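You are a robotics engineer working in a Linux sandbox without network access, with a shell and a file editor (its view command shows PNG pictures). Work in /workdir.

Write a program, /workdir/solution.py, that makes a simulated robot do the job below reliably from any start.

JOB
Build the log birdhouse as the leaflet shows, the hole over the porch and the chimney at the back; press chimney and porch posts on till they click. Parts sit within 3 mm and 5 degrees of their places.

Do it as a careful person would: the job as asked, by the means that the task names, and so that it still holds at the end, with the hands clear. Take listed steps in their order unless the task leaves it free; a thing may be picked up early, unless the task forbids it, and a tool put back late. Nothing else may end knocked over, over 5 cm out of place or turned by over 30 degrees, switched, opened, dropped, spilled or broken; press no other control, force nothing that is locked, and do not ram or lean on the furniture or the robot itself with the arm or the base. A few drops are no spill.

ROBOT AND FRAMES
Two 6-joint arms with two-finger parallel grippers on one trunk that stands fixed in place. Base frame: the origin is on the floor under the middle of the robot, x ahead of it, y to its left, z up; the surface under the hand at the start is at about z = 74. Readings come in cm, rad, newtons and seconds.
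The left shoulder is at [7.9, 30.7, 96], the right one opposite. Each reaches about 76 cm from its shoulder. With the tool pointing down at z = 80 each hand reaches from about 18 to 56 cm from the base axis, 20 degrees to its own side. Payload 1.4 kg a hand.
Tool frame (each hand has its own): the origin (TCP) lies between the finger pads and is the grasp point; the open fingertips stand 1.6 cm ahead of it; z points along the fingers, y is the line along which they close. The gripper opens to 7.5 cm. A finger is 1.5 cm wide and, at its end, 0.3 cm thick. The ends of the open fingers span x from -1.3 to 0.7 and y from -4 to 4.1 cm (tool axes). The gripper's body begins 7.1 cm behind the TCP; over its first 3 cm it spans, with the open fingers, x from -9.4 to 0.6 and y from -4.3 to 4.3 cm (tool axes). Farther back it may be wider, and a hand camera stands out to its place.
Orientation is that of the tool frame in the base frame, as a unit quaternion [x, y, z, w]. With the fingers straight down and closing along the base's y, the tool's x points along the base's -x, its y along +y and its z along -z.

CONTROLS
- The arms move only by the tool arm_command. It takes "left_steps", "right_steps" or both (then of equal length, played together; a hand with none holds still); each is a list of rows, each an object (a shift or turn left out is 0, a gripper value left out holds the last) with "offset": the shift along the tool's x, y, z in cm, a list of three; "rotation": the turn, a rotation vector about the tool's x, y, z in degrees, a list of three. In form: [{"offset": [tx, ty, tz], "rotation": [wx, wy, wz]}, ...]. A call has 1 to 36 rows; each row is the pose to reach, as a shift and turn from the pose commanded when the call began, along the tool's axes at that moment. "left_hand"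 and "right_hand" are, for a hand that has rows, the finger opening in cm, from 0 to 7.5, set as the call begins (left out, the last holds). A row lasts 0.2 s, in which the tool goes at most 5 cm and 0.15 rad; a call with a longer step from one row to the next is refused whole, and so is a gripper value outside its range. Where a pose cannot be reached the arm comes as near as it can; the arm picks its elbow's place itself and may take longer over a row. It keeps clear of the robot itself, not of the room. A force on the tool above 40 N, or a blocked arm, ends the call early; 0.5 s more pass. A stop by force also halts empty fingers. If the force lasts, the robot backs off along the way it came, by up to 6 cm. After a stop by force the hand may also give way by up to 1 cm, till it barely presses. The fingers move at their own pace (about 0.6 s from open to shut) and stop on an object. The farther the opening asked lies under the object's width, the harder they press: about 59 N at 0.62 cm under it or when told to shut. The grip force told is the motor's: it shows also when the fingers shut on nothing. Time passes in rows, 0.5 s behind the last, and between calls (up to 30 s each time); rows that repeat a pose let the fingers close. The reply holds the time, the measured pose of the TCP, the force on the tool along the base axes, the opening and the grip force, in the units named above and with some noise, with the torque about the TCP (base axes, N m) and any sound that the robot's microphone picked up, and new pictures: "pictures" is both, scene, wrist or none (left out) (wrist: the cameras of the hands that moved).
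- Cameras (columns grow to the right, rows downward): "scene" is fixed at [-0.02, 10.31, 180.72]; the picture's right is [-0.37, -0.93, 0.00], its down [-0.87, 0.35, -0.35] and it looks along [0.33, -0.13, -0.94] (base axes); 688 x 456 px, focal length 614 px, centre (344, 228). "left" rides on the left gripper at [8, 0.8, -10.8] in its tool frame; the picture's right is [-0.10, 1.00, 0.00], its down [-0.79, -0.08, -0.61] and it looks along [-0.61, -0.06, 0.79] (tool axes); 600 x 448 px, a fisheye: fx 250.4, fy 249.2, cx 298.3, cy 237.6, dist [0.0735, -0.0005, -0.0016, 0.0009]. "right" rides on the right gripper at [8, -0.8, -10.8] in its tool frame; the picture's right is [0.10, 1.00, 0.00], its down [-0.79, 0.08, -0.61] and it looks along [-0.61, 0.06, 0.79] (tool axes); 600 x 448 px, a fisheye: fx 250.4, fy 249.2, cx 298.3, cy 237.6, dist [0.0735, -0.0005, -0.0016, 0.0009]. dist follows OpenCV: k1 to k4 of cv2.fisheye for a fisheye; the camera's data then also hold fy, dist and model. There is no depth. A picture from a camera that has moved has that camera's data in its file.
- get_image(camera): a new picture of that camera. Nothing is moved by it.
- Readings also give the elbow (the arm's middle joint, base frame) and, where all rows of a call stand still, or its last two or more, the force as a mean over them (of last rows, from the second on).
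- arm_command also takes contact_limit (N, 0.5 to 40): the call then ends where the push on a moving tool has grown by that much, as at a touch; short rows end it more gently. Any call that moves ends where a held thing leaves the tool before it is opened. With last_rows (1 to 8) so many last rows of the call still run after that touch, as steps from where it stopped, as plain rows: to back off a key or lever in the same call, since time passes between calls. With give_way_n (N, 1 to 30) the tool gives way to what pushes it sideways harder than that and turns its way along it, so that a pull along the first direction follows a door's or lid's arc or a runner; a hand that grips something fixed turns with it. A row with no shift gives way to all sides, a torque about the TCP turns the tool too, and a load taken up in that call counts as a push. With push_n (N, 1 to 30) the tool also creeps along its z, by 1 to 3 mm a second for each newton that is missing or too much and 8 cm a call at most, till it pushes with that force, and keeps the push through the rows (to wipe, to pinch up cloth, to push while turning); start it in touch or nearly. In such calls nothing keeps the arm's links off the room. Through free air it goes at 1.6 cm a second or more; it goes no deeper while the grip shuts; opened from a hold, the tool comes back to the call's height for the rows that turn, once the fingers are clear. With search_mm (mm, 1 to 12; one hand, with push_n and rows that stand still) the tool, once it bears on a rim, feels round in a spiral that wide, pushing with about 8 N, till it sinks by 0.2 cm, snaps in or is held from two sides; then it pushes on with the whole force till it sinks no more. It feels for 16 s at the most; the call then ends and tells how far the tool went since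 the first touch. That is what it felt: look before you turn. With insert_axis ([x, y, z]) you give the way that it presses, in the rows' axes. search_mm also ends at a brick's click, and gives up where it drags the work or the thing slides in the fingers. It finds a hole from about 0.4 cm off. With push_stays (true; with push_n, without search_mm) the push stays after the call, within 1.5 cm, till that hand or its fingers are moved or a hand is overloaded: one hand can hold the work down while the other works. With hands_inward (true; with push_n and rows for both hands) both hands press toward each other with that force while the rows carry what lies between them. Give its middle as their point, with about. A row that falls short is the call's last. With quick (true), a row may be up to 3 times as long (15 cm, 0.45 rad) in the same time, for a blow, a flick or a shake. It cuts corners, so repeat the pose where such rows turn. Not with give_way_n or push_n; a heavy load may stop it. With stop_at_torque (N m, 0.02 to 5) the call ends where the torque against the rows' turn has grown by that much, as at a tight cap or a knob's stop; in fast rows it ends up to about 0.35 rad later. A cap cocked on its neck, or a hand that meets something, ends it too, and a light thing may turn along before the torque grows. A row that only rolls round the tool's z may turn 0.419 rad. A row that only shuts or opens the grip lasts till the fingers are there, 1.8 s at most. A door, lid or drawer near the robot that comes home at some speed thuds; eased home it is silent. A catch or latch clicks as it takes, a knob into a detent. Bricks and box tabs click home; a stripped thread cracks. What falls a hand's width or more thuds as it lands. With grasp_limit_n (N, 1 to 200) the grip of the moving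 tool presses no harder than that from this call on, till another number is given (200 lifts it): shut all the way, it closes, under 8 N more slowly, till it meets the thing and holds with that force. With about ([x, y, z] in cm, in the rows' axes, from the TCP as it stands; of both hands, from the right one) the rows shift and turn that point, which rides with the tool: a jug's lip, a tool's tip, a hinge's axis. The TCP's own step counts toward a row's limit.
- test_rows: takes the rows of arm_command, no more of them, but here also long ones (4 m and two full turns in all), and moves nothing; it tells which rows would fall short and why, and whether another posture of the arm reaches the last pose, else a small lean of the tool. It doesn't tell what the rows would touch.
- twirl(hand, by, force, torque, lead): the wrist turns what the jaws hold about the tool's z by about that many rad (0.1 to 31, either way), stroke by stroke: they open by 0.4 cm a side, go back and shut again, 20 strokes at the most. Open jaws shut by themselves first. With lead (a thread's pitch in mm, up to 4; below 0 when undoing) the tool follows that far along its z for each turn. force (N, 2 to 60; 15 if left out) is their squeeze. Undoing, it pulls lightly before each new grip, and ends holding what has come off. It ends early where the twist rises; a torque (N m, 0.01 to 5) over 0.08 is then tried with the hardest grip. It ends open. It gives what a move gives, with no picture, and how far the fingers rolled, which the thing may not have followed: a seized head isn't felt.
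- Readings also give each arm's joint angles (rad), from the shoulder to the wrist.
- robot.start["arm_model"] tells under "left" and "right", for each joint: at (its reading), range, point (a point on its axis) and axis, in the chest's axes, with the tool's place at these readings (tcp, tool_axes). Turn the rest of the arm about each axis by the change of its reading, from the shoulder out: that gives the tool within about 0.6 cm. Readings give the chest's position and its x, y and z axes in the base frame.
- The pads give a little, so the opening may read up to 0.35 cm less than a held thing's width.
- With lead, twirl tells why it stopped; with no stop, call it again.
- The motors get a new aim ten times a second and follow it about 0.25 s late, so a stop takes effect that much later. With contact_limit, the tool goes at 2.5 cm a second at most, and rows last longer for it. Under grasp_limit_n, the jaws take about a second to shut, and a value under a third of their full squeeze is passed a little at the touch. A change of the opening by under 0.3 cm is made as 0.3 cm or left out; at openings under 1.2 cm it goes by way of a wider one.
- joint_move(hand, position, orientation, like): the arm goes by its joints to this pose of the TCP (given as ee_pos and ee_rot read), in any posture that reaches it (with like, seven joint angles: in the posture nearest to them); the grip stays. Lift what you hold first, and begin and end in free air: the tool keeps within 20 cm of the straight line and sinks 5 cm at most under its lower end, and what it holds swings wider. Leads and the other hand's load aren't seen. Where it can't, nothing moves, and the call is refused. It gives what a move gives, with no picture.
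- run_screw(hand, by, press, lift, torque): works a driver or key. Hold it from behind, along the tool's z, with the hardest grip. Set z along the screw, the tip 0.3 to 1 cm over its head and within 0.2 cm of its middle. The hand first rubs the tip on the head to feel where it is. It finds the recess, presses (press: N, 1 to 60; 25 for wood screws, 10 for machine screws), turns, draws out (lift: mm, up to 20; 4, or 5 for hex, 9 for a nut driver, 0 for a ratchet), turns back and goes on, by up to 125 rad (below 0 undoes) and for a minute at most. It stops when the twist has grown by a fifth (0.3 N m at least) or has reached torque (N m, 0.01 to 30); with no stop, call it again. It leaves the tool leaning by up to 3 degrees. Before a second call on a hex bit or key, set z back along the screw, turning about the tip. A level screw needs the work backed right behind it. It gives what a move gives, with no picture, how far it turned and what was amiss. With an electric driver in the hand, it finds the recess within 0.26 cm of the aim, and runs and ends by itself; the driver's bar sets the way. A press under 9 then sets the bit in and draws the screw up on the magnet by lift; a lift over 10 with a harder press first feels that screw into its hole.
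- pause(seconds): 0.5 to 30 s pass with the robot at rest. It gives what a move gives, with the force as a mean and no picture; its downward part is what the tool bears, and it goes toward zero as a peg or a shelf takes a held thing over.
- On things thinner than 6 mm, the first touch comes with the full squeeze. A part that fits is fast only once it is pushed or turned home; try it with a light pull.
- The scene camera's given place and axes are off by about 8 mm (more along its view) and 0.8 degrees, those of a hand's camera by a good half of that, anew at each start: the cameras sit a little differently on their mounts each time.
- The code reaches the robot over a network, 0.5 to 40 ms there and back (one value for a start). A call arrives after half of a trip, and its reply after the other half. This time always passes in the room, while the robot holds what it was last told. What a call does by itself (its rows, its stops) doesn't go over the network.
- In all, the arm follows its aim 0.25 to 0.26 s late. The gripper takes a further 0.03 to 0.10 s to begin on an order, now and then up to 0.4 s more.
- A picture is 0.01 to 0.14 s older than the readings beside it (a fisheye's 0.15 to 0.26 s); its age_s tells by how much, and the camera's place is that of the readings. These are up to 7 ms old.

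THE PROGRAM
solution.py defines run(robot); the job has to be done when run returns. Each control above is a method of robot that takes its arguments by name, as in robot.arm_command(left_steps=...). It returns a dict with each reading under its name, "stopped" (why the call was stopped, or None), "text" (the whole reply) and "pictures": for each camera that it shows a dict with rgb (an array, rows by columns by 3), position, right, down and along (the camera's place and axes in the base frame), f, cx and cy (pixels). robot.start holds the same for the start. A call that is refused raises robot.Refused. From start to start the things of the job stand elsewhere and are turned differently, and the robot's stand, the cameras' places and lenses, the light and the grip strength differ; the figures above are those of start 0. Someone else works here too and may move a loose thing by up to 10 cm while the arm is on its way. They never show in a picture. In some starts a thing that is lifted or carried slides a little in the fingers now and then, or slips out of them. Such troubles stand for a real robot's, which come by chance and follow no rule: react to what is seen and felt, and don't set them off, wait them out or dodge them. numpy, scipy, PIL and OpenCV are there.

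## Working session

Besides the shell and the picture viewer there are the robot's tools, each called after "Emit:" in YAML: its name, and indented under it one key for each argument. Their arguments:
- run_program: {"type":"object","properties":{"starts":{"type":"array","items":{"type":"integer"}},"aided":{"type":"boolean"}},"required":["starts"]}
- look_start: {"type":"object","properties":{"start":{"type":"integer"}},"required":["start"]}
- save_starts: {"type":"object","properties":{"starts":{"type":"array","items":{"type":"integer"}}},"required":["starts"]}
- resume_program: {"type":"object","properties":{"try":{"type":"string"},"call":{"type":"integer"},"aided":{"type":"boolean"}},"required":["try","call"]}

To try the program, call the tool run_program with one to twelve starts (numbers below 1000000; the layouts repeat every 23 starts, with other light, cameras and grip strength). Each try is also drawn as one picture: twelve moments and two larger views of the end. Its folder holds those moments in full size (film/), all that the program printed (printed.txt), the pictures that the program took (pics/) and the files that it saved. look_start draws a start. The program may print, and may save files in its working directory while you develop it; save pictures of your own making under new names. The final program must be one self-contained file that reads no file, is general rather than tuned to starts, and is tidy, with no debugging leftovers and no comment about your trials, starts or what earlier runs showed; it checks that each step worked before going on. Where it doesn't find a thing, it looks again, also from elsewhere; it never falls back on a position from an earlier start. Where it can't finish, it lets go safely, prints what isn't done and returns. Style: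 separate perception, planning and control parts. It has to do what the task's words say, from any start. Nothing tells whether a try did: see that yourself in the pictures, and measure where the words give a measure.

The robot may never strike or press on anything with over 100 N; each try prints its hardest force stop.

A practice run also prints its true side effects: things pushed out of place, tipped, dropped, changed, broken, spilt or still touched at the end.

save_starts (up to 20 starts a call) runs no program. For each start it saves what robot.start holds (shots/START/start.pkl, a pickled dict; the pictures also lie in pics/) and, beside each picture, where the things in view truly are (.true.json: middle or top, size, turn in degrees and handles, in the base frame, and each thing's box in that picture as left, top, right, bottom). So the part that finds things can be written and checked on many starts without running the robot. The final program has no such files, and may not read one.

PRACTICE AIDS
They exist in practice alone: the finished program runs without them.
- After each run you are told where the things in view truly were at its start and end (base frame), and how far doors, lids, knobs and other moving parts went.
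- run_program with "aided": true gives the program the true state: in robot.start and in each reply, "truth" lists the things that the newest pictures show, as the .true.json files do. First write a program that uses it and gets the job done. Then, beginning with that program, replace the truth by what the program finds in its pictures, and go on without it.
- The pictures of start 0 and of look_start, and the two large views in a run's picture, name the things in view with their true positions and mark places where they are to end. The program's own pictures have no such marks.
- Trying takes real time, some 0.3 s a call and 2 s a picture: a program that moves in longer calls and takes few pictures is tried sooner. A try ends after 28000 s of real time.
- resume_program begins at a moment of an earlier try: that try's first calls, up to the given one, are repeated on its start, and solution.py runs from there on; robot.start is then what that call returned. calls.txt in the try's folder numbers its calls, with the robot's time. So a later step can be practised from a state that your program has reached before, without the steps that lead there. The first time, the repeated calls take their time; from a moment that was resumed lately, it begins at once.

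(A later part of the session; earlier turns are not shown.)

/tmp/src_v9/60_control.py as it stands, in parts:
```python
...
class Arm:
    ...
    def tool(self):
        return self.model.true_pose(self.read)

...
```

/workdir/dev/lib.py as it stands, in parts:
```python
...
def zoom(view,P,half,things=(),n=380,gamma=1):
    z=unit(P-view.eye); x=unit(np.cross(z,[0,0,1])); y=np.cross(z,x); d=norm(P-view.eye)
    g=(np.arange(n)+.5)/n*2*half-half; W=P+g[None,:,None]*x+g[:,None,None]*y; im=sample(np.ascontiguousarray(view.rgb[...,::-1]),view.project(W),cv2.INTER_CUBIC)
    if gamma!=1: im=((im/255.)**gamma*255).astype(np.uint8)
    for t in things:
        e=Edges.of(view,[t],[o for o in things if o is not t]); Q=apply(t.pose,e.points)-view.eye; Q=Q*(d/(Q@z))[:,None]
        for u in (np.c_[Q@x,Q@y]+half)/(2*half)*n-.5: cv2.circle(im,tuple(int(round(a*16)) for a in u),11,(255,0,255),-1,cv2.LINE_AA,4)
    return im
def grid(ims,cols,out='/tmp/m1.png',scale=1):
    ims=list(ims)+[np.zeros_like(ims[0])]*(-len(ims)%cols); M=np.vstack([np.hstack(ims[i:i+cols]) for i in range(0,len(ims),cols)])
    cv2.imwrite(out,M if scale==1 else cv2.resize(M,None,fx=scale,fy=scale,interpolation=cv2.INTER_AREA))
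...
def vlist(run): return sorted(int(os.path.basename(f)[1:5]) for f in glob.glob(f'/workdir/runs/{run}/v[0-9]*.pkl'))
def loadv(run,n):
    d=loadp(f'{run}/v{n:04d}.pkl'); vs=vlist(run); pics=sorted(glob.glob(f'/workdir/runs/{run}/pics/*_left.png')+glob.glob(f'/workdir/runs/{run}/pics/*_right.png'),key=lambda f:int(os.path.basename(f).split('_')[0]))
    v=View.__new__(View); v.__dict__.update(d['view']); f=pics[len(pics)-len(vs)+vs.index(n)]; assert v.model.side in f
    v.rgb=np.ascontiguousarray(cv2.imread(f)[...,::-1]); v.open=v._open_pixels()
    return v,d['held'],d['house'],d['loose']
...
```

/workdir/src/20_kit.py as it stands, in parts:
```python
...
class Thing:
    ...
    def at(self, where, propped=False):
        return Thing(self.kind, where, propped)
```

View /tmp/m1.png

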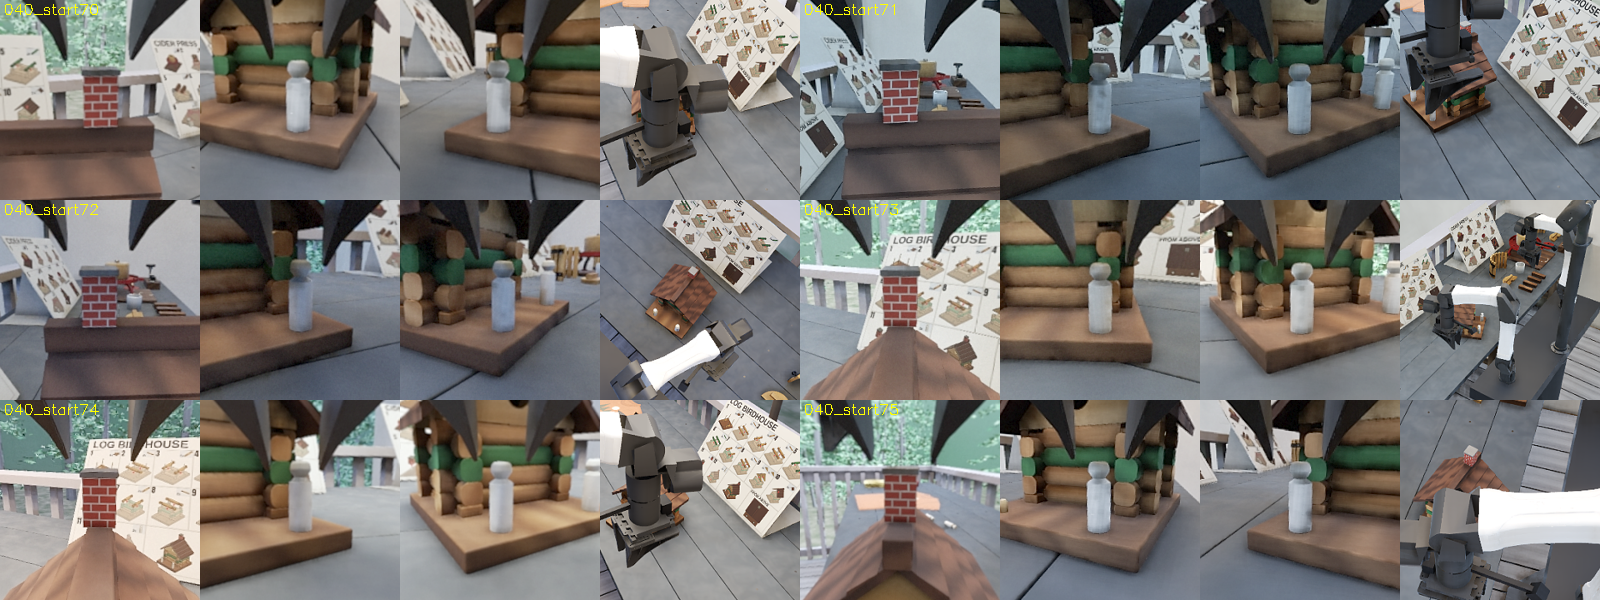

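```bash
cd /workdir; W=125 ./show 040_start71 660 965 "house sup|held sup|part |cmd " | head -90
```

```text
[663] insert 17 right [ 48.4 -11.2] up 1.0 pitch 55 w2.5/4.2 c0.1
[665] probe 0.2
[677] misfit [0.6 1.27]
[678] probe 0.5
[686] misfit [0.81 1.29]
[687] probe 0.2
[700] misfit [0.91 1.27]
[701] probe -0.1
[709] misfit [1.47 1.31]
[710] probe 0.35
[724] misfit [1.01 1.26]
[725] TROUBLE Trouble the chimney does not go on
[728] insert 17 right [ 47.5 -10.9] up 1.0 pitch 57 w2.4/4.1 c1.1
[730] probe 0.75
[733] TROUBLE Trouble the right arm stopped: out of reach
[736] set_down right [ 33.8 -29.9] up 0.2 pitch -20 w2.4/4.1 c0.2
[744] pick chimney right [ 34.3 -30.3] up 0.0 pitch -33 w2.5/4.2 c0.4
[744] look_at [ 34.32 -30.34 75.18] (19, 1, <function Builder.pick.<locals>.<lambda> at 0x7f8525340ea0>)
[755] insert 17 right [ 48.9 -11.5] up 1.0 pitch 55 w2.5/4.2 c3.6
[757] probe 0.75
[768] misfit [0.99 0.37]
[769] press 12 [ 47.2 -10.89 95.58]
[771] pressed False [ 47.18 -10.86 95.42]
[772] misfit [0.9 0.31]
[772] press 18 [ 47.18 -10.86 95.42]
[774] pressed False [ 47.22 -10.8 95.4 ]
[775] misfit [0.49 0.25]
[775] press 24 [ 47.22 -10.8 95.4 ]
[777] pressed False [ 47.2 -10.94 95.4 ]
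[778] misfit [0.96 0.32]
[778] press 30 [ 47.2 -10.94 95.4 ]
[780] pressed False [ 47.24 -10.96 95.44]
[781] misfit [0.93 0.39]
[781] press 35 [ 47.24 -10.96 95.44]
[784] TROUBLE Trouble the right arm stopped: stopped in row 11 (right hand): the arm was blocked; the commanded pose is now t
[784] pressed False [ 47.95 -10.55 95.39]
[784] TROUBLE Trouble the chimney does not click and needs a new grip
[787] set_down right [ 27.8 -27.9] up 0.2 pitch -16 w2.4/4.1 c0.2
[795] pick chimney right [ 27.6 -27.9] up 0.0 pitch -33 w2.5/4.2 c0.2
[795] look_at [ 27.56 -27.88 75.18] (19, 1, <function Builder.pick.<locals>.<lambda> at 0x7f852530a700>)
[803] insert 17 right [ 48.4 -10.9] up 1.0 pitch 55 w2.5/4.2 c4.8
[805] probe 0.05
[824] misfit [1.41 0.5 ]
[825] probe -0.4
[837] misfit [0.66 1.22]
[838] probe 0.2
[848] misfit [0.11 1.2 ]
[849] probe 0.5
[861] misfit [0.44 1.19]
[862] probe 0.2
[875] misfit [0.2 1.22]
[876] TROUBLE Trouble the chimney does not go on
[879] set_down right [ 30. -28.] up 0.0 pitch -32 w2.5/4.2 c0.6
[888] pick chimney right [ 29.9 -27.9] up 0.0 pitch 22 w2.5/4.2 c0.5
[888] look_at [ 29.87 -27.94 75.18] (19, 1, <function Builder.pick.<locals>.<lambda> at 0x7f8525340ea0>)
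[899] set_down right [32. 14.] up 0.0 pitch 22 w2.5/4.2 c0.1
[907] pick chimney left [31.9 13.9] up 0.0 pitch -33 w2.5/4.2 c0.3
[907] look_at [31.86 13.94 75.18] (19, 1, <function Builder.pick.<locals>.<lambda> at 0x7f8525340ea0>)
[920] insert 17 left [ 48.8 -11.4] up 1.0 pitch 55 w2.5/4.2 c0.4
[922] probe -0.1
[923] TROUBLE HouseMoved the house does not look as expected
[925] look_at [ 42.66 -12.52 77. ] (30,)
[934] insert 17 left [ 48.6 -10.7] up 1.0 pitch 56 w2.5/4.2 c0.3
[938] probe -0.1
[950] misfit [0.64 0.64]
[951] press 12 [ 48.78 -10.05 96.51]
[953] pressed False [48.77 -9.94 95.74]
[954] misfit [ 0.62 -0.03]
[954] press 18 [48.77 -9.94 95.74]
[956] pressed False [48.78 -9.84 95.81]
[957] misfit [0.31 0.03]
[957] press 24 [48.78 -9.84 95.81]
[959] pressed True [48.72 -9.8 95.65]
[962] SEAT 17 sup 0.61/133 [] [0.12 0.1 0.5 0.02 0.7 0.36]
[962] misfit [0.09 0.02]
[962] pick porch post left [40. 31.9] up 0.0 pitch -35 w1.6/3.3 c0.6
```

```bash
cd /workdir; W=125 ./show 040_start71 629 702 "part |cmd " | head -64; cat > /tmp/t.py <<'EOF'
from lib import *
run='040_start71'
ims=[]
for n in [665,677,686,700,709,768,824,848]:
    n=min(vlist(run),key=lambda k:abs(k-n))
    v,h,house,loose=loadv(run,n)
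    part=h.at(v.tool@h.pose)
    ims.append(zoom(v,part.middle+(0,0,-1),7,[part,house[-1]],n=450,gamma=.8)); cv2.putText(ims[-1],f'{n}',(5,20),0,.7,(0,255,255),2)
grid(ims,4)
EOF
./py /tmp/t.py
```

```text
[629] house sup 0.55/591 [-0.02 -0.2 0.23 -0.21 0.76 0.2 ]
[629] SEAT 16 sup 0.82/426 [] [ 0.08 0.12 0.27 -1.68 1.55 -0.9 ]
[629] misfit [0.28 0.23]
[629] pick chimney left [56.3 27.2] up 0.0 pitch 51 w2.5/4.2 c0.3
[629] look_at [56.26 27.2 75.18] (19, 1, <function Builder.pick.<locals>.<lambda> at 0x7f853a4fbc40>)
[642] set_down left [ 34. -28.] up 0.0 pitch 51 w2.5/4.2 c0.2
[650] pick chimney right [ 33.7 -27.7] up 0.0 pitch -33 w2.5/4.2 c0.3
[650] look_at [ 33.74 -27.71 75.18] (19, 1, <function Builder.pick.<locals>.<lambda> at 0x7f853a4fbc40>)
[663] insert 17 right [ 48.4 -11.2] up 1.0 pitch 55 w2.5/4.2 c0.1
[665] probe 0.2
[666] held sup 0.75/77 [ 0.18 -0.04 -0.21 0.53 0.25 -1.02]
[666] house sup 0.75/253 [-0.16 0.14 0.17 -0.12 -0.06 -0.17]
[669] held sup 0.76/77 [-0.01 -0. 0.03 0.22 0.35 0.07]
[669] house sup 0.76/247 [-0.02 -0.08 0.18 -0.09 -0.05 0.09]
[677] held sup 0.76/77 [-0.03 0. 0.01 0.09 0.15 0.19]
[677] house sup 0.65/193 [-0.24 0.39 0.02 0.09 0.07 -1.9 ]
[677] misfit [0.6 1.27]
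[678] probe 0.5
[679] held sup 0.78/77 [-0.02 -0.01 0.04 0.1 0.43 -0.12]
[679] house sup 0.61/240 [ 0.15 -0.02 0.16 0.25 -0.04 -0.29]
[682] held sup 0.75/77 [ 0.04 -0.01 -0.01 0.02 -0.27 0.03]
[682] house sup 0.57/251 [ 0.04 0.03 0.11 0.18 -0.03 -0.05]
[686] held sup 0.75/77 [-0.01 0.02 -0.06 0.25 -0.48 0.18]
[686] house sup 0.51/210 [-0.61 0.37 -0.02 0.08 0.1 -2.54]
[686] misfit [0.81 1.29]
[687] probe 0.2
[688] held sup 0.75/77 [-0. -0.02 -0.01 0.01 0.23 0.11]
[688] house sup 0.50/229 [ 0.75 -0.12 0.13 0.05 -0.05 0.1 ]
[691] held sup 0.75/77 [ 0.01 -0. 0.02 0.1 0.23 0.15]
[691] house sup 0.55/249 [-0.1 -0.18 0.06 0.13 -0.07 2.36]
[694] held sup 0.74/77 [ 0. 0.01 0.05 0.31 0.17 -0.01]
[694] house sup 0.54/247 [ 0.03 -0.19 0.12 0.24 -0.05 -0.17]
[697] held sup 0.74/77 [ 0.03 -0.01 -0.02 0.09 -0.48 0.25]
[697] house sup 0.57/246 [-0.02 0.11 0.12 0.1 -0.07 -0.18]
[700] held sup 0.73/77 [-0.01 -0. -0.01 0.09 -0.38 0.01]
[700] house sup 0.52/220 [-0.66 0.28 0.02 0.21 0.07 -1.88]
[700] misfit [0.91 1.27]
[701] probe -0.1
[702] held sup 0.75/77 [ 0. -0.01 -0.01 0.05 0.49 -0.1 ]
[702] house sup 0.54/227 [ 0.7 -0.12 0.12 0.14 -0.05 1.08]
```

View /tmp/m1.png

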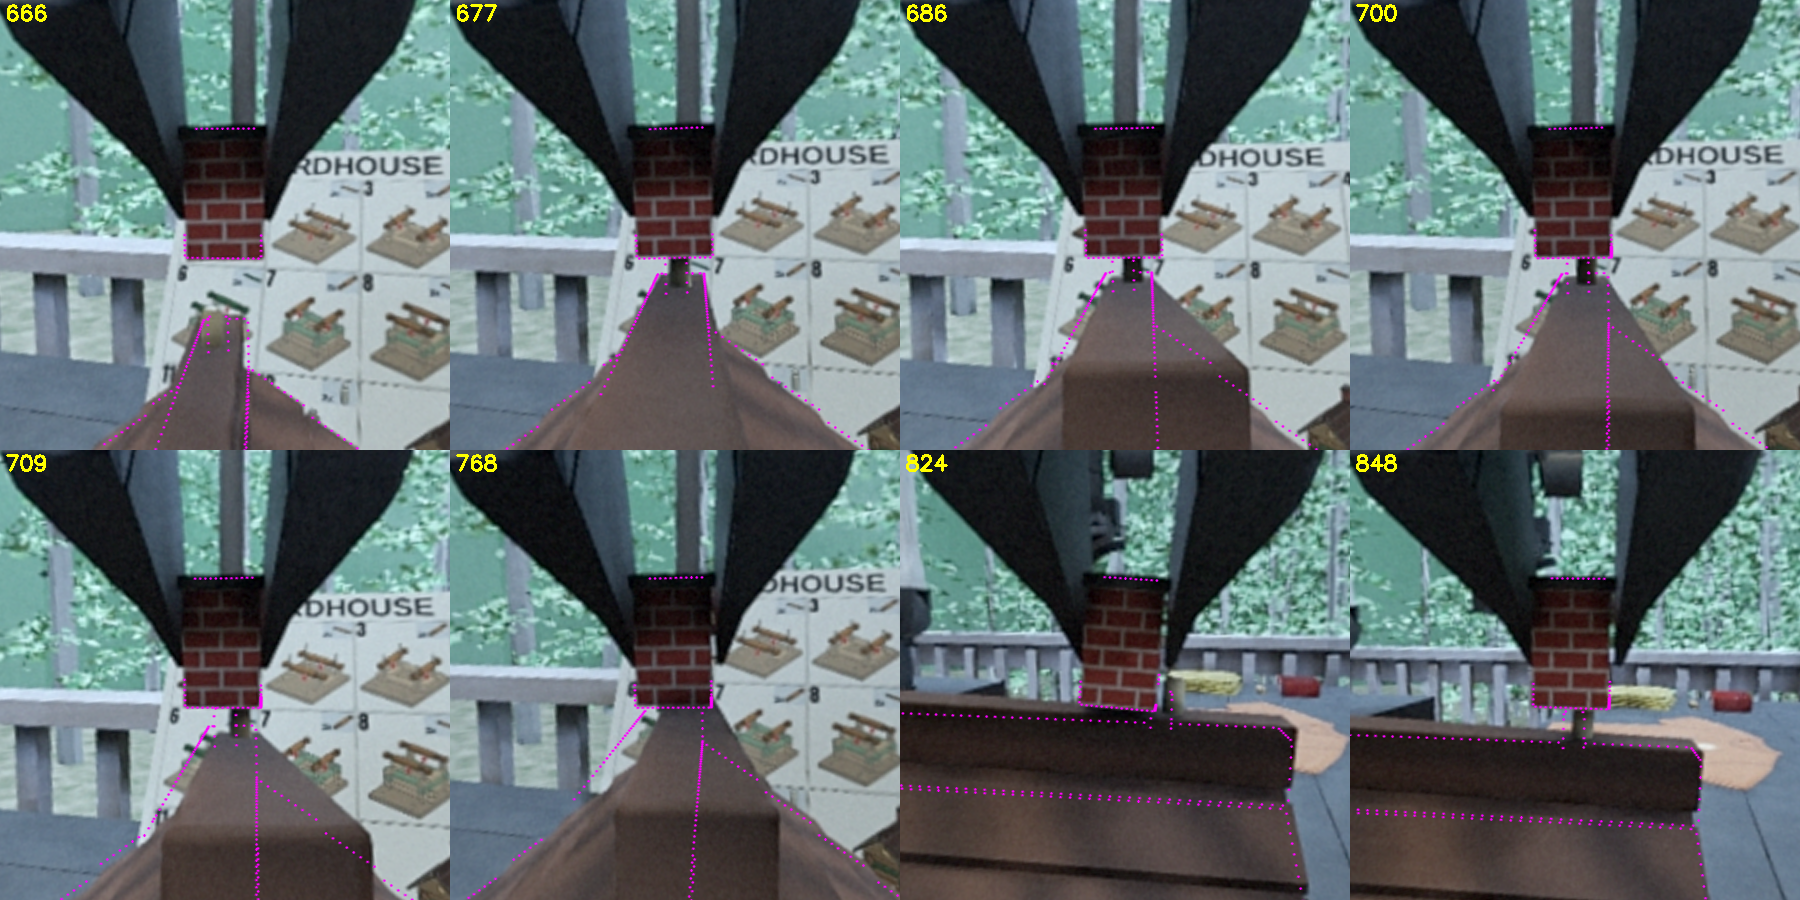

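```bash
cd /workdir; for r in runs/03[679]_* runs/040_*; do [ -f $r/log.txt ] && awk -v r=$r '/ insert /{s=$4} /  probe/{n[s]++} END{printf "%s:%d,%d,%d  ", substr(r,15), n[17],n[18],n[19]}' $r/log.txt; done; echo; grep -n "def sight_closely" -A22 src/40_perception.py; grep -n "def sight_house" -A22 src/40_perception.py;  grep -n "def firm_holds" -B2 -A32 src/50_planning.py
```

```text
46:0,0,0  47:0,0,0  48:0,0,0  49:0,0,0  50:1,1,1  51:0,0,0  52:0,0,0  53:0,0,0  54:0,0,0  55:1,1,1  56:1,1,3  57:1,1,1  58:1,1,1  59:1,1,1  60:3,8,5  61:0,0,0  62:1,4,5  63:1,1,1  64:1,1,1  65:1,3,1  66:1,1,1  67:1,1,2  68:1,1,1  69:1,2,2  70:2,1,1  71:14,2,1  72:1,2,1  73:1,1,1  74:1,3,1  75:1,1,1  
811:def sight_closely(view, thing, others):
812-    """The pose of one part of a body that has been fitted as a whole; its parts have a little play."""
813-    fit = Fit([view], [thing], others, PLAY, FINE, frame=pose(p=thing.middle))
814-    return fit.pose if fit.support > 0.5 else thing.pose
815-
816-
817-def misfit(thing, goal):
818-    """How far a thing's farthest end is from where it should be, sideways and upward."""
819-    half = (thing.shape.high - thing.shape.low) / 2
820-    reach = half * (half == half.max())
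821-    ends = thing.shape.middle + np.array([reach, -reach]) * 0.7
822-    offsets = apply(thing.pose, ends) - apply(goal, ends)
823-    return norm(offsets[:, :2]).max(), offsets[:, Z].max()
824-
825-
826-def lock_on_floor(view, near, turns):
827-    """A sure fit of the floor near a pose in a view whose camera may be some degrees off, or None."""
828-    def fit(start):
829-        plate = Thing(FLOOR, start)
830-        plate.shape = FLOOR.hull
831-        spread = FREE * (3, 3, 3, 0.7, 0.7, 1)
832-        start = Fit([view], [plate], spread=spread, reaches=(36, 28, 20, 14, 9, 6), finder=Outline).pose
833-        start = Fit([view], [Thing(FLOOR, start)], spread=FREE, reaches=COARSE[1:4]).pose
796:def sight_house(view, house, others):
797-    return Fit([view], house, others, NEARBY * (2, 2, 0.6, 0.6, 0.6, 1.5), (20, 14) + COARSE, restarts=24)
798-
799-
800-def among_neighbours(view, thing, house, loose):
801-    """The pose of a thing that a view shows, corrected for how far off the view shows the things right beside it."""
802-    near = house * touching(thing, house, 2.5) + [t for t in loose if t.kind not in STUBS and touching(thing, [t], 2.5)]
803-    if near:
804-        fit = sight_house(view, near, [t for t in house + loose if t not in near] + [thing])
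805-        corrected = near[0].pose @ inverse(fit.pose) @ thing.pose
806-        if fit.support > 0.6 and fit.count > 60 and gap(corrected, thing.pose)[0] < 2:
807-            return corrected
808-    return thing.pose
809-
810-
811-def sight_closely(view, thing, others):
812-    """The pose of one part of a body that has been fitted as a whole; its parts have a little play."""
813-    fit = Fit([view], [thing], others, PLAY, FINE, frame=pose(p=thing.middle))
814-    return fit.pose if fit.support > 0.5 else thing.pose
815-
816-
817-def misfit(thing, goal):
818-    """How far a thing's farthest end is from where it should be, sideways and upward."""
412-
413-
414:def firm_holds(models, room, goal, rise):
415-    firm = itertools.product(models, np.flatnonzero(GRIPS[goal.kind].firm))
416-    return find_holds(models, room.with_(goal), goal, rise, only=list(firm))
417-
418-
419-def plan_unblocking(models, room, loose, target, is_free):
420-    """A move that takes away a loose part which keeps the hands from a target."""
421-    near = [thing for thing in loose if thing is not target and norm(thing.middle - target.middle) < 25]
422-    near.sort(key=lambda thing: norm(thing.middle - target.middle) - 2 * thing.middle[Z])
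423-    culprits = [thing for thing in near if is_free(room.without(thing))]
424-    for thing in culprits or (near if is_free(room.without(*near)) else []):
425-        move = plan_stopover(models, room, thing, find_holds(models, room, thing), {}, [bulk([target], 7), thing])
426-        if move:
427-            return move
428-    return None
429-
430-
431-def plan_delivery(models, room, candidates, goal, rise):
432-    """The next move that brings one of the candidates toward a goal, and whether it gets there."""
433-    gives = candidates and firm_holds(models, room, goal, rise)
434-    if not gives:
435-        return None, False
436-    takes = {thing: find_holds(models, room, thing) for thing in candidates}
437-    direct = min(filter(None, (direct_move(thing, takes[thing], gives) for thing in candidates)),
438-                 key=lambda move: move.cost, default=None)
439-    if direct and direct.cost < 4 + REGRIP:
440-        return direct, True
441-    graspable = sorted((t for t in candidates if takes[t]),
442-                       key=lambda t: (on_its_side(t), min(hold.cost for hold in takes[t].values())))
443-    stopovers = (plan_righting(models, room, thing, takes[thing], [goal]) if on_its_side(thing) else
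444-                 plan_stopover(models, room, thing, takes[thing], gives, [goal]) for thing in graspable)
445-    stopover = next(filter(None, stopovers), None)
446-    if direct and (stopover is None or direct.cost < stopover.cost + 1):
```

```bash
cd /workdir; ./build dev -
```

```text
3098 solution.py
```

Emit:
run_program:
  starts: [76,77,78,79,80,81]

```text
start 76: the program ran to its end; ended at 1941 s after 1444 calls; force stops 0; side effects: cabin post0 on the floor; picture: runs/043_start76/film.png
truly, at the start (base frame, cm): birdhouse floor middle [53.5, -5.8, 79.4], turned -95.0 degrees; long plain log middle [33.7, 0.6, 75.0], turned -89.0 degrees; long plain log middle [54.7, 8.4, 75.0], turned -12.0 degrees; short plain log middle [32.2, -12.1, 75.0], turned 1.0 degrees; short plain log middle [30.4, -19.5, 75.0], turned 10.0 degrees; long plain log middle [24.5, 9.0, 75.0], turned 85.0 degrees; long plain log middle [54.9, 15.2, 75.0], turned -3.0 degrees; short green log middle [34.3, -24.9, 75.0], turned -2.0 degrees; short green log middle [34.4, -42.3, 75.0], turned 21.0 degrees; long green log middle [32.7, 20.6, 75.0], turned 8.0 degrees; long green log middle [55.9, 25.7, 75.0], turned -8.0 degrees; short plain log middle [31.6, -30.9, 75.0], turned -6.0 degrees; short plain log middle [31.3, -36.0, 75.0], turned 2.0 degrees; long plain log middle [34.5, 25.5, 75.0], turned 0.0 degrees; long plain log middle [55.7, 20.0, 75.0], turned 6.0 degrees; gable with a hole middle [34.3, 30.9, 77.7], turned -15.0 degrees
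truly, at the end (base frame, cm): birdhouse floor middle [49.5, -2.4, 79.4], turned -49.0 degrees; long plain log middle [54.6, 1.9, 82.6], turned -49.0 degrees; long plain log middle [48.2, -3.7, 76.6], turned -50.0 degrees; short plain log middle [54.9, -5.1, 77.6], turned 41.0 degrees; short plain log middle [47.7, 3.3, 77.6], turned 41.0 degrees; long plain log middle [48.2, -3.6, 78.6], turned 131.0 degrees; long plain log middle [54.5, 1.8, 78.6], turned -49.0 degrees; short green log middle [54.9, -5.0, 79.6], turned 41.0 degrees; short green log middle [47.7, 3.3, 79.6], turned 40.0 degrees; long green log middle [54.5, 1.9, 80.6], turned -49.0 degrees; long green log middle [48.2, -3.6, 80.6], turned -49.0 degrees; short plain log middle [54.9, -5.0, 81.6], turned 41.0 degrees; short plain log middle [47.7, 3.3, 81.6], turned 41.0 degrees; long plain log middle [48.2, -3.5, 82.6], turned -49.0 degrees; long plain log middle [54.5, 1.8, 76.6], turned -49.0 degrees; gable with a hole middle [48.1, -3.6, 87.2], turned -49.0 degrees
Setback: the chimney lies otherwise than planned for.
Setback: a porch post is not where it was.
Setback: a porch post is not where it was.
Setback: a porch post is not where it was.
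Setback: the left arm stopped: stopped in row 30 (left hand): the held thing left the tool; the commanded pose is now the measured one.
Setback: a porch post is not found.
Setback: a porch post is not found.
Setback: a porch post is not found.
Setback: a porch post is not found.
Setback: a porch post is not found.
Setback: a porch post is not found.
Setback: a porch post is not found.
Setback: a porch post is not found.
Setback: a porch post is not found.
Setback: a porch post is not found.
The work gets no further.
Not in place: 2 x porch post.
todo 2 calls 1444 cpu 243

start 77: the program ran to its end; ended at 1313 s after 906 calls; force stops 0; side effects: none; picture: runs/043_start77/film.png
truly, at the start (base frame, cm): birdhouse floor middle [54.2, -11.4, 79.4], turned -74.0 degrees; long plain log middle [34.7, -0.3, 75.0], turned 76.0 degrees; long plain log middle [51.1, 3.7, 75.0], turned 9.0 degrees; short plain log middle [37.6, -16.8, 75.0], turned 79.0 degrees; short plain log middle [40.8, -27.1, 75.0], turned 4.0 degrees; long plain log middle [39.4, 10.5, 75.0], turned 4.0 degrees; long plain log middle [59.4, 8.9, 75.0], turned 1.0 degrees; short green log middle [35.5, -32.7, 75.0], turned 1.0 degrees; short green log middle [36.9, -47.8, 75.0], turned -16.0 degrees; long green log middle [39.7, 15.4, 75.0], turned 2.0 degrees; long green log middle [60.9, 20.8, 75.0], turned 1.0 degrees; short plain log middle [38.5, -37.0, 75.0], turned -5.0 degrees; short plain log middle [35.7, -42.0, 75.0], turned -3.0 degrees; long plain log middle [41.9, 20.7, 75.0], turned 5.0 degrees; long plain log middle [60.5, 13.7, 75.0], turned 2.0 degrees; gable with a hole middle [39.9, 26.1, 77.7], turned 8.0 degrees
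truly, at the end (base frame, cm): birdhouse floor middle [44.1, -9.7, 79.4], turned -75.0 degrees; long plain log middle [50.5, -8.0, 78.6], turned 105.0 degrees; long plain log middle [42.4, -10.1, 82.6], turned 105.0 degrees; short plain log middle [45.0, -3.8, 81.6], turned 15.0 degrees; short plain log middle [47.8, -14.4, 77.6], turned 15.0 degrees; long plain log middle [50.5, -8.0, 76.6], turned 105.0 degrees; long plain log middle [50.5, -8.0, 82.6], turned -76.0 degrees; short green log middle [47.9, -14.4, 79.6], turned 15.0 degrees; short green log middle [45.0, -3.8, 79.6], turned 15.0 degrees; long green log middle [50.5, -8.0, 80.6], turned -75.0 degrees; long green log middle [42.4, -10.1, 80.6], turned -75.0 degrees; short plain log middle [45.0, -3.8, 77.6], turned 15.0 degrees; short plain log middle [47.9, -14.4, 81.6], turned 15.0 degrees; long plain log middle [42.3, -10.1, 76.6], turned -75.0 degrees; long plain log middle [42.3, -10.1, 78.6], turned -75.0 degrees; gable with a hole middle [42.4, -10.2, 87.2], turned -75.0 degrees
Setback: a short plain log is not where it was.
Setback: a short plain log is not where it was.
The birdhouse is built.
todo 0 calls 906 cpu 178

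start 78: the program ran to its end; ended at 1250 s after 818 calls; force stops 0; side effects: none; picture: runs/043_start78/film.png
truly, at the start (base frame, cm): birdhouse floor middle [49.5, -8.2, 79.4], turned -91.0 degrees; long plain log middle [32.7, 3.3, 75.0], turned -99.0 degrees; long plain log middle [56.7, 7.9, 75.0], turned -17.0 degrees; short plain log middle [25.9, -8.1, 75.0], turned 110.0 degrees; short plain log middle [32.1, -22.0, 75.0], turned -3.0 degrees; long plain log middle [34.8, 15.6, 75.0], turned 5.0 degrees; long plain log middle [54.1, 14.7, 75.0], turned -5.0 degrees; short green log middle [33.0, -26.5, 75.0], turned 0.0 degrees; short green log middle [35.8, -42.8, 75.0], turned -1.0 degrees; long green log middle [35.3, 21.8, 75.0], turned 1.0 degrees; long green log middle [53.0, 25.5, 75.0], turned 1.0 degrees; short plain log middle [35.3, -30.6, 75.0], turned 179.0 degrees; short plain log middle [31.3, -36.5, 75.0], turned 9.0 degrees; long plain log middle [35.0, 28.6, 75.0], turned -9.0 degrees; long plain log middle [56.3, 19.9, 75.0], turned -1.0 degrees; gable with a hole middle [33.0, 35.1, 77.7], turned -13.0 degrees
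truly, at the end (base frame, cm): birdhouse floor middle [43.5, -8.3, 79.4], turned -68.0 degrees; long plain log middle [41.8, -8.9, 78.6], turned -68.0 degrees; short plain log middle [43.6, -2.3, 81.6], turned 22.0 degrees; short plain log middle [43.6, -2.2, 77.6], turned 22.0 degrees; long plain log middle [41.9, -8.9, 76.6], turned -68.0 degrees; short green log middle [47.8, -12.5, 79.6], turned 23.0 degrees; short green log middle [43.6, -2.3, 79.6], turned 23.0 degrees; long green log middle [41.8, -9.0, 80.6], turned -68.0 degrees; long green log middle [49.6, -5.7, 80.6], turned -67.0 degrees; short plain log middle [47.7, -12.4, 77.6], turned -158.0 degrees; short plain log middle [47.8, -12.4, 81.6], turned 22.0 degrees; long plain log middle [41.8, -8.9, 82.6], turned -68.0 degrees; gable with a hole middle [41.8, -9.0, 87.2], turned -68.0 degrees; birdhouse roof middle [45.5, -7.5, 88.7], turned -68.0 degrees; porch post middle [38.2, -15.8, 78.0], turned -120.0 degrees; porch post middle [34.4, -6.6, 78.0], turned -84.0 degrees
Setback: the house does not look as expected.
Setback: the right arm stopped: stopped in row 26 (right hand): the held thing left the tool; the commanded pose is now the measured one.
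Setback: the porch post did not stay where it was put.
Setback: the porch post has slid too far in the hand.
The birdhouse is built.
todo 0 calls 818 cpu 150

start 79: the program ran to its end; ended at 1184 s after 804 calls; force stops 0; side effects: none; picture: runs/043_start79/film.png
truly, at the start (base frame, cm): birdhouse floor middle [51.7, -5.4, 79.4], turned 2.0 degrees; long plain log middle [33.5, 9.2, 75.0], turned -7.0 degrees; long plain log middle [51.0, 10.7, 75.0], turned -2.0 degrees; short plain log middle [32.7, -9.9, 75.0], turned -80.0 degrees; short plain log middle [30.8, -20.6, 75.0], turned 3.0 degrees; long plain log middle [34.5, 15.5, 75.0], turned 0.0 degrees; long plain log middle [52.5, 15.5, 75.0], turned 0.0 degrees; short green log middle [30.7, -27.5, 75.0], turned -3.0 degrees; short green log middle [32.5, -46.9, 75.0], turned 6.0 degrees; long green log middle [34.5, 20.5, 75.0], turned 0.0 degrees; long green log middle [54.3, 26.5, 75.0], turned 2.0 degrees; short plain log middle [30.3, -31.8, 75.0], turned -1.0 degrees; short plain log middle [30.5, -39.2, 75.0], turned 18.0 degrees; long plain log middle [36.5, 25.1, 75.0], turned -3.0 degrees; long plain log middle [51.9, 19.9, 75.0], turned -3.0 degrees; gable with a hole middle [35.5, 31.3, 77.7], turned 15.0 degrees
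truly, at the end (base frame, cm): birdhouse floor middle [46.0, -5.4, 79.4], turned -56.0 degrees; long plain log middle [44.5, -6.4, 78.6], turned -56.0 degrees; long plain log middle [51.5, -1.7, 78.6], turned -56.0 degrees; short plain log middle [51.1, -8.6, 77.6], turned -146.0 degrees; short plain log middle [44.9, 0.5, 77.6], turned 34.0 degrees; long plain log middle [51.6, -1.7, 82.6], turned -56.0 degrees; long plain log middle [44.5, -6.5, 76.6], turned -56.0 degrees; short green log middle [51.0, -8.7, 79.6], turned 34.0 degrees; short green log middle [45.0, 0.5, 79.6], turned 34.0 degrees; long green log middle [44.6, -6.4, 80.6], turned -56.0 degrees; long green log middle [51.5, -1.7, 80.6], turned -56.0 degrees; short plain log middle [51.0, -8.6, 81.6], turned 34.0 degrees; short plain log middle [44.9, 0.5, 81.6], turned 34.0 degrees; long plain log middle [44.5, -6.5, 82.6], turned -56.0 degrees; long plain log middle [51.5, -1.7, 76.6], turned -56.0 degrees; gable with a hole middle [44.4, -6.3, 87.2], turned -56.0 degrees
Setback: a porch post is not where it was.
The birdhouse is built.
todo 0 calls 804 cpu 125

start 80: the program ran to its end; ended at 1126 s after 760 calls; force stops 0; side effects: none; picture: runs/043_start80/film.png
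truly, at the start (base frame, cm): birdhouse floor middle [56.0, -6.2, 79.4], turned 8.0 degrees; long plain log middle [39.0, 8.6, 75.0], turned 1.0 degrees; long plain log middle [57.8, 9.6, 75.0], turned -8.0 degrees; short plain log middle [34.2, -15.3, 75.0], turned -176.0 degrees; short plain log middle [38.9, -22.1, 75.0], turned -5.0 degrees; long plain log middle [40.2, 14.8, 75.0], turned 0.0 degrees; long plain log middle [57.4, 15.1, 75.0], turned 3.0 degrees; short green log middle [38.7, -27.8, 75.0], turned 1.0 degrees; short green log middle [38.7, -41.0, 75.0], turned 3.0 degrees; long green log middle [38.7, 19.3, 75.0], turned -3.0 degrees; long green log middle [58.8, 24.9, 75.0], turned 0.0 degrees; short plain log middle [37.7, -32.5, 75.0], turned -3.0 degrees; short plain log middle [38.8, -36.5, 75.0], turned 0.0 degrees; long plain log middle [37.3, 25.0, 75.0], turned -3.0 degrees; long plain log middle [57.9, 21.1, 75.0], turned 1.0 degrees; gable with a hole middle [39.1, 29.8, 77.7], turned -3.0 degrees
truly, at the end (base frame, cm): birdhouse floor middle [46.4, -2.8, 79.4], turned -50.0 degrees; long plain log middle [45.0, -3.9, 82.6], turned -50.0 degrees; long plain log middle [45.0, -3.9, 78.6], turned -50.0 degrees; short plain log middle [44.8, 3.0, 81.6], turned -140.0 degrees; short plain log middle [51.8, -5.5, 77.6], turned 41.0 degrees; long plain log middle [45.0, -4.0, 76.6], turned -50.0 degrees; long plain log middle [51.4, 1.4, 78.6], turned -50.0 degrees; short green log middle [51.8, -5.4, 79.6], turned 40.0 degrees; short green log middle [44.7, 2.9, 79.6], turned 40.0 degrees; long green log middle [45.0, -4.0, 80.6], turned -50.0 degrees; long green log middle [51.4, 1.5, 80.6], turned -50.0 degrees; short plain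 log middle [51.8, -5.5, 81.6], turned 40.0 degrees; short plain log middle [44.6, 2.9, 77.6], turned 40.0 degrees; long plain log middle [51.5, 1.5, 82.6], turned -50.0 degrees; long plain log middle [51.4, 1.4, 76.6], turned -50.0 degrees; gable with a hole middle [44.9, -4.0, 87.2], turned -50.0 degrees
Setback: a long plain log is not where it was.
The birdhouse is built.
todo 0 calls 760 cpu 152

start 81: the program ran to its end; ended at 1095 s after 743 calls; force stops 0; side effects: none; picture: runs/043_start81/film.png
truly, at the start (base frame, cm): birdhouse floor middle [48.2, -4.0, 79.4], turned -85.0 degrees; long plain log middle [32.7, 10.6, 75.0], turned 3.0 degrees; long plain log middle [53.2, 9.4, 75.0], turned -5.0 degrees; short plain log middle [31.1, -5.1, 75.0], turned 56.0 degrees; short plain log middle [32.8, -17.9, 75.0], turned 9.0 degrees; long plain log middle [32.6, 15.4, 75.0], turned -2.0 degrees; long plain log middle [50.9, 15.4, 75.0], turned 5.0 degrees; short green log middle [31.2, -24.3, 75.0], turned -6.0 degrees; short green log middle [42.3, -42.3, 75.0], turned 179.0 degrees; long green log middle [33.5, 20.3, 75.0], turned 0.0 degrees; long green log middle [52.4, 26.2, 75.0], turned 2.0 degrees; short plain log middle [32.9, -30.7, 75.0], turned 13.0 degrees; short plain log middle [32.1, -36.0, 75.0], turned 0.0 degrees; long plain log middle [34.5, 25.5, 75.0], turned 0.0 degrees; long plain log middle [54.2, 20.1, 75.0], turned -3.0 degrees; gable with a hole middle [34.2, 30.1, 77.7], turned -7.0 degrees
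truly, at the end (base frame, cm): birdhouse floor middle [44.7, -4.4, 79.4], turned -74.0 degrees; long plain log middle [51.0, -2.6, 78.6], turned -74.0 degrees; short plain log middle [45.5, 1.5, 81.6], turned 16.0 degrees; short plain log middle [48.5, -9.0, 77.6], turned 16.0 degrees; long plain log middle [43.0, -4.9, 78.6], turned -74.0 degrees; long plain log middle [43.0, -4.9, 76.6], turned -74.0 degrees; short green log middle [48.5, -9.1, 79.6], turned 16.0 degrees; short green log middle [45.5, 1.5, 79.6], turned -164.0 degrees; long green log middle [43.0, -4.9, 80.6], turned -74.0 degrees; short plain log middle [45.5, 1.5, 77.6], turned 17.0 degrees; short plain log middle [48.6, -9.1, 81.6], turned 16.0 degrees; long plain log middle [43.0, -4.9, 82.6], turned -74.0 degrees; long plain log middle [51.1, -2.6, 76.6], turned -73.0 degrees; gable with a hole middle [43.0, -5.0, 87.2], turned -74.0 degrees; birdhouse roof middle [47.1, -3.8, 88.7], turned -73.0 degrees; porch post middle [38.6, -11.4, 78.0], turned 173.0 degrees
Setback: a porch post is not where it was.
The birdhouse is built.
todo 0 calls 743 cpu 128
```

```bash
cd /workdir; n=$(grep -n "SEAT 17" runs/043_start76/log.txt | head -1 | cut -d: -f1); m=$(grep -n "is not found" runs/043_start76/log.txt | head -1 | cut -d: -f1); sed -n "${n},${m}p" runs/043_start76/log.txt | grep -vE "glide miss|STEP" | sed -E 's/ +/ /g; s/ [0-9]+s\]/]/' | cut -c1-170 | head -90
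```

```text
[737] SEAT 17 sup 0.70/145 [] [-0.17 0.17 0.39 -0.31 -0.86 -0.2 ]
[737] misfit [0.32 0.19]
[737] pick porch post left [63.7 31.8] up 0.0 pitch 49 w1.6/3.3 c0.1
[739] cmd left 22 {'left_hand': 3.3} w 3.33 F [-0.9, 0.5, -0.2] 
[740] look left [62.39 31.24 79.24]
[740] part porch post sup 0.86/115 [ 0.32 0.33 0.08 0. -0.03 0.65] 0.0s
[744] cmd left 2 {'left_hand': 0.0} w 1.47 F [-0.5, 0.2, -0.8] 
[745] set_down left [ 34. -22.] up 0.0 pitch 49 w1.6/3.3 c0.1
[747] cmd left 36 {} w 0.0 F [-1.3, 1.8, -0.4] stopped in row 30 (left hand): the held thing left the tool; the commanded pose is now the measured one heard: thud | stopp
[748] TROUBLE Trouble the left arm stopped: stopped in row 30 (left hand): the held thing left the tool; the commanded pose is now the measured one
[750] look_at [ 31.03 -16.87 75. ] (22,)
[754] cmd right 12 {'right_hand': 7.5} w 7.45 F [0.4, -0.3, 0.0] 
[755] look right [ 32.47 -16.43 85.47]
[757] cmd right 9 {'right_hand': 7.5} w 7.45 F [-1.7, -0.4, 0.8] 
[758] look right [ 32.04 -12.41 84.64]
[758] find 2 views {'porch post': 1} found 0 doubt [('porch post', [68.0, 25.0], 0.53), ('porch post', [69.0, -49.0], 0.43), ('porch post', [73.0, -47.0], 0.41)] 2.2s
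[762] cmd left 12 {'left_hand': 7.5} w 7.5 F [-1.0, 0.4, -0.3] 
[763] look left [38.19 14.3 96.19]
[765] cmd left 5 {'left_hand': 7.5} w 7.5 F [-1.3, 0.7, -0.4] 
[766] look left [45.25 11.19 94.02]
[768] cmd left 8 {'left_hand': 7.5} w 7.5 F [0.7, -0.6, -0.3] 
[769] look left [30.2 11.23 92.84]
[771] cmd left 11 {'left_hand': 7.5} w 7.5 F [0.3, -1.2, 0.6] 
[772] look left [42.29 8.24 93.92]
[774] cmd left 16 {'left_hand': 7.5} w 7.5 F [0.4, -0.1, 0.3] 
[775] look left [45.28 14.25 95.01]
[777] cmd left 21 {'left_hand': 7.5} w 7.5 F [-0.9, 0.4, -0.2] 
[778] look left [42.34 20.3 95.02]
[780] cmd left 15 {'left_hand': 7.5} w 7.5 F [1.4, 0.2, 0.0] 
[781] look left [40.3 24.27 95.92]
[783] cmd left 9 {'left_hand': 7.5} w 7.5 F [-2.4, -0.1, -0.7] 
[784] look left [49.17 27.3 94.02]
[786] cmd left 9 {'left_hand': 7.5} w 7.5 F [1.3, -0.4, -0.1] 
[787] look left [32.37 28.21 92.04]
[789] cmd left 16 {'left_hand': 7.5} w 7.5 F [0.7, -0.2, -0.1] 
[790] look left [43.2 39.18 95.97]
[794] cmd right 14 {'right_hand': 7.5} w 7.45 F [-0.2, -0.7, -0.1] 
[795] look right [38.28 -9.59 96. ]
[797] cmd right 5 {'right_hand': 7.5} w 7.45 F [2.1, 2.5, 0.0] 
[798] look right [45.32 -6.67 93.97]
[800] cmd right 7 {'right_hand': 7.5} w 7.45 F [1.4, 0.6, 0.1] 
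[801] look right [42.33 -3.54 97.83]
[803] cmd right 9 {'right_hand': 7.5} w 7.45 F [-0.6, 0.5, 0.5] 
[804] look right [ 42.31 -15.47 94.94]
[806] cmd right 15 {'right_hand': 7.5} w 7.45 F [-1.0, -0.5, 0.2] 
[807] look right [ 40.25 -19.6 95.95]
[809] cmd right 9 {'right_hand': 7.5} w 7.45 F [-2.6, 0.1, -1.6] 
[810] look right [ 49.29 -22.53 93.94]
[812] cmd right 9 {'right_hand': 7.5} w 7.45 F [1.2, -0.5, 0.0] 
[813] look right [ 32.19 -23.54 91.77]
[815] cmd right 9 {'right_hand': 7.5} w 7.45 F [-0.8, 0.8, -1.3] 
[816] look right [ 43.38 -37.46 94.98]
[818] cmd right 14 {'right_hand': 7.5} w 7.45 F [1.9, 0.3, 0.2] 
[819] look right [ 43.28 -34.54 95.89]
[819] find 19 views {'porch post': 1} found 0 doubt [('porch post', [69.0, -14.0], 0.42), ('porch post', [69.0, -9.0], 0.49), ('porch post', [69.0, 23.0], 0.43)] 8.2s
[819] TROUBLE Trouble a porch post is not found
```

```bash
cd /workdir; grep -n "def plan_route" -B40 -A48 src/50_planning.py | cut -d- -f2- | cut -c1-125; sed -n 745,750p runs/043_start76/calls.txt | cut -c1-200
```

```text
        """For each tool pose, how far the arm stays from known things and from foreign ground."""
        hand = self.free(apply(tools, limb.balls[:, :3]), limb.balls[:, 3], limit, body=True)
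        return np.minimum(hand, self.free(*limb.model.link_balls(tools), limit))

    def free(self, centres, radii, limit, body=False):
        """For each set of balls, how far it stays from known things and from foreign ground."""
        points = centres.reshape(-1, 3)
        radii = np.resize(radii, len(points))
        free = np.minimum(points[:, Z] - TABLE, radii + limit)
        low, high = points.min(0) - radii.max() - limit, points.max(0) + radii.max() + limit
        if body and low[X] < ROBOT_BODY.high[X]:
            free = ROBOT_BODY.distance(points, free)
        for thing in self.things + self.ghosts:
            corners = apply(thing.pose, thing.shape.corners)
            if (corners.min(0) < high).all() and (corners.max(0) > low).all():
                free = thing.shape.distance(apply(inverse(thing.pose), points), free)
        foreign = radii + limit if self.ground is None else self.ground.from_foreign(points)
        both = np.minimum(np.stack([free, foreign], -1) - radii[:, None], limit)
        return both.reshape(centres.shape[:-1] + (2,)).min(-2)


def detours(model, tool):
    """Poses higher up, farther back or more upright than a tool pose."""
    offset = tool[:2, 3] - model.base[:2]
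    inward, backward = -np.r_[unit(offset), 0], np.cross(tool[:3, Y], (0, 0, -1))
    ways = [0 * inward, 7 * inward, 15 * inward, 9 * backward, 18 * backward]
    poses = [pose(p=way + (0, 0, up)) @ tool for way in ways for up in (0.5, 3, 7, 12)]
    swing, roll = model.solve(tool)[0][[0, 5]]
    poses += [aim(np.r_[model.base[:2] - inward[:2] * out, z], swing / DEG, 20) @ spin(Z, -roll * share)
              for out, z in ((34, 97), (42, 99), (40, 106)) for share in (0, 1)]
    return poses


def joint_line(model, first, last, step):
    """Joint angles on the straight way between two postures, about step cm apart at the hand."""
    distance, angle = gap(*model.chain([first, last])[0])
    count = int(max(distance + 12 * angle, 30 * np.abs(last - first).max()) / step) + 2
    return first + np.outer(np.linspace(0, 1, count), last - first)


88:def plan_route(limb, room, start, goal, loaded=False):
    """The corners, as joint angles, of a clear way between two true tool poses, or None.

    A loaded hand would rather stay over the table.
    """
    model = limb.model
    tools = np.array([start, goal] + detours(model, start) + detours(model, goal))
    angles, reach = model.angles_for(tools)
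    clear = room.clearance(tools, limb)
    needed = np.minimum(clear - 0.15, TRANSIT_MARGIN - 0.15)
    usable = (reach > 0.03) & (clear[:, 0] > 1.0) & (clear[:, 1] >= needed[:2, 1].min())
    usable[:2] = True
    angles, needed = angles[usable], needed[usable]
    lengths = norm((angles[:, None] - angles) * (1.5, 1, 1, 0.7, 0.7, 0.4)) + 0.2
    if loaded:
        beyond = np.maximum(2 - room.ground.lookup(room.ground.inside, tools[usable, :3, 3]), 0)
        lengths += 0.3 * (beyond + beyond[:, None])
    checked = set()
    while True:
        total, parents = dijkstra(lengths, indices=1, return_predecessors=True)
        if np.isinf(total[0]):
            return None
        path = [0]
        while path[-1] != 1:
            path.append(parents[path[-1]])
        for a, b in zip(path, path[1:]):
            if (a, b) not in checked:
                way = model.true_pose(model.chain(joint_line(model, angles[a], angles[b], 1.5))[0])
                if (room.clearance(way, limb) < np.minimum(needed[a], needed[b])).any():
                    lengths[a, b] = lengths[b, a] = 0
                    break
                checked.add((a, b))
        else:
            return angles[path]


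class Grips:
    """The ways to hold a kind of part: tool poses in its frame, widths and costs.

    The firm ones serve for building, the makeshift ones only to fetch a part nearer.
    """

    def __init__(self, firm, makeshift=()):
        firm = list(firm)
        tools, self.widths, self.costs = map(np.array, zip(*firm, *makeshift))
        self.tools, self.firm = tools @ TIP, np.arange(len(tools)) < len(firm)
        self.costs[~self.firm] += 2.5


745 1124.2 s arm_command
746 1129.0 s test_rows
747 1135.4 s arm_command
748 1136.1 s joint_move
749 1137.2 s arm_command
750 1138.1 s arm_command
```

```bash
cd /workdir; for r in runs/03[5-9]_* runs/04[03]_*; do [ -f $r/log.txt ] && awk -v r=$r '/ pick /{k=$4" "$5" "$6} /TROUBLE.*held thing left/{c=prev; print substr(r,6), k, $1, $9, $10, $11} {prev=$0}' $r/log.txt; done; for r in 043_start76 043_start79 043_start81; do grep -B3 "porch post is not where" runs/$r/log.txt | grep -v "glide\|cmd" | sed -E 's/ +/ /g' | cut -c1-110; done
```

```text
036_start55 long plain log [85 stopped in row
036_start56 short plain log [186 stopped in row
036_start56 plain gable left [535 stopped in row
036_start56 porch post left [715 stopped in row
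037_start61 long green log [337 stopped in row
040_start72 long plain log [255 stopped in row
043_start76 porch post left [748 stopped in row
043_start78 roof right [ [580 stopped in row
[663 991s] look left [53.13 31.13 81.28]
[666 995s] look left [51.66 36.42 79.7 ]
[666 995s] TROUBLE Lost a porch post is not where it was
--
[677 1017s] look left [53.17 31.12 81.35]
[680 1021s] look left [51.6 36.33 79.73]
[680 1021s] TROUBLE Lost a porch post is not where it was
--
[691 1042s] look left [53.19 31.11 81.31]
[694 1047s] look left [51.64 36.36 79.9 ]
[694 1047s] TROUBLE Lost a porch post is not where it was
[750 1094s] look right [ 27.65 -15.32 79.32]
[750 1094s] part porch post sup 0.07/98 [ -1.02 4.38 0.01 0. 0. 145.14] 0.1s
[750 1094s] TROUBLE Lost a porch post is not where it was
[656 943s] look left [37.19 49.74 79.34]
[656 943s] part porch post sup 0.09/103 [ -2.11 0.01 0.01 0. -0. -33.94] 0.1s
[656 943s] TROUBLE Lost a porch post is not where it was
```

```bash
cd /workdir; cat dev/drops.py; for f in $(grep -l "PRACTICE DROP of porch" runs/*/log.txt) runs/036_start56/log.txt; do awk -v r=$f '/PRACTICE DROP of porch|\[715 .*held thing left/{print r, substr($0,1,100); w=1} w&&/ pick porch/{print "    ", substr($0,1,80); w=0}' $f; done | sed -E 's/ +/ /g' | head -30; grep -A4 "^\[715 .*TROUBLE" runs/036_start56/log.txt | grep look_at; grep -n "def has_gone" -A16 src/40_perception.py
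```

```text
DROP = 0.3
runs/029_start26/log.txt [997 1465s] TROUBLE Trouble PRACTICE DROP of porch post at [43.85 32.86 79.41]
 [1005 1475s] pick porch post left [42.4 34.3] up 0.0 pitch -30 w1.6/3.3 c4.2
runs/029_start26/log.txt [1018 1493s] TROUBLE Trouble PRACTICE DROP of porch post at [42.74 25.37 84.27]
 [1026 1503s] pick porch post left [42.8 29.3] up 0.0 pitch -30 w1.6/3.3 c0.8
runs/036_start56/log.txt [715 1162s] TROUBLE Trouble the left arm stopped: stopped in row 12 (left hand): the held thing left
 [723 1172s] pick porch post left [57.5 38.8] up 0.0 pitch 44 w1.6/3.3 c0.2
[717 1164s]  look_at [47.02 40.45 75.  ] (22,)
722:def has_gone(view, thing, others):
723-    """Whether a view clearly shows bare table where a thing was, or not the edges of a tall one."""
724-    probes = apply(thing.pose, thing.kind.hull.points)
725-    probes = probes + 0.3 * (probes.mean(0) - probes)
726-    shown = probes[view.shows(probes)]
727-    shown = shown[~view.hidden(shown, others)]
728-    if norm(thing.middle - view.eye) > 35 or len(shown) < 0.6 * len(probes):
729-        return False
730-    if thing.kind is CHIMNEY and end_on(view.eye, thing):
731-        return False
732-    if view.colours_of(shown)[:, SOLID].mean() < 0.3:
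733-        return thing.kind in STUBS or sight_part(view, thing, others).support < 0.6
734-    tall_and_near = thing.kind in GABLES + [ROOF] and norm(thing.middle - view.eye) < 28
735-    return tall_and_near and sight_part(view, thing, others).support < 0.35
736-
737-
738-def turned_about_middle(thing, angle):
```

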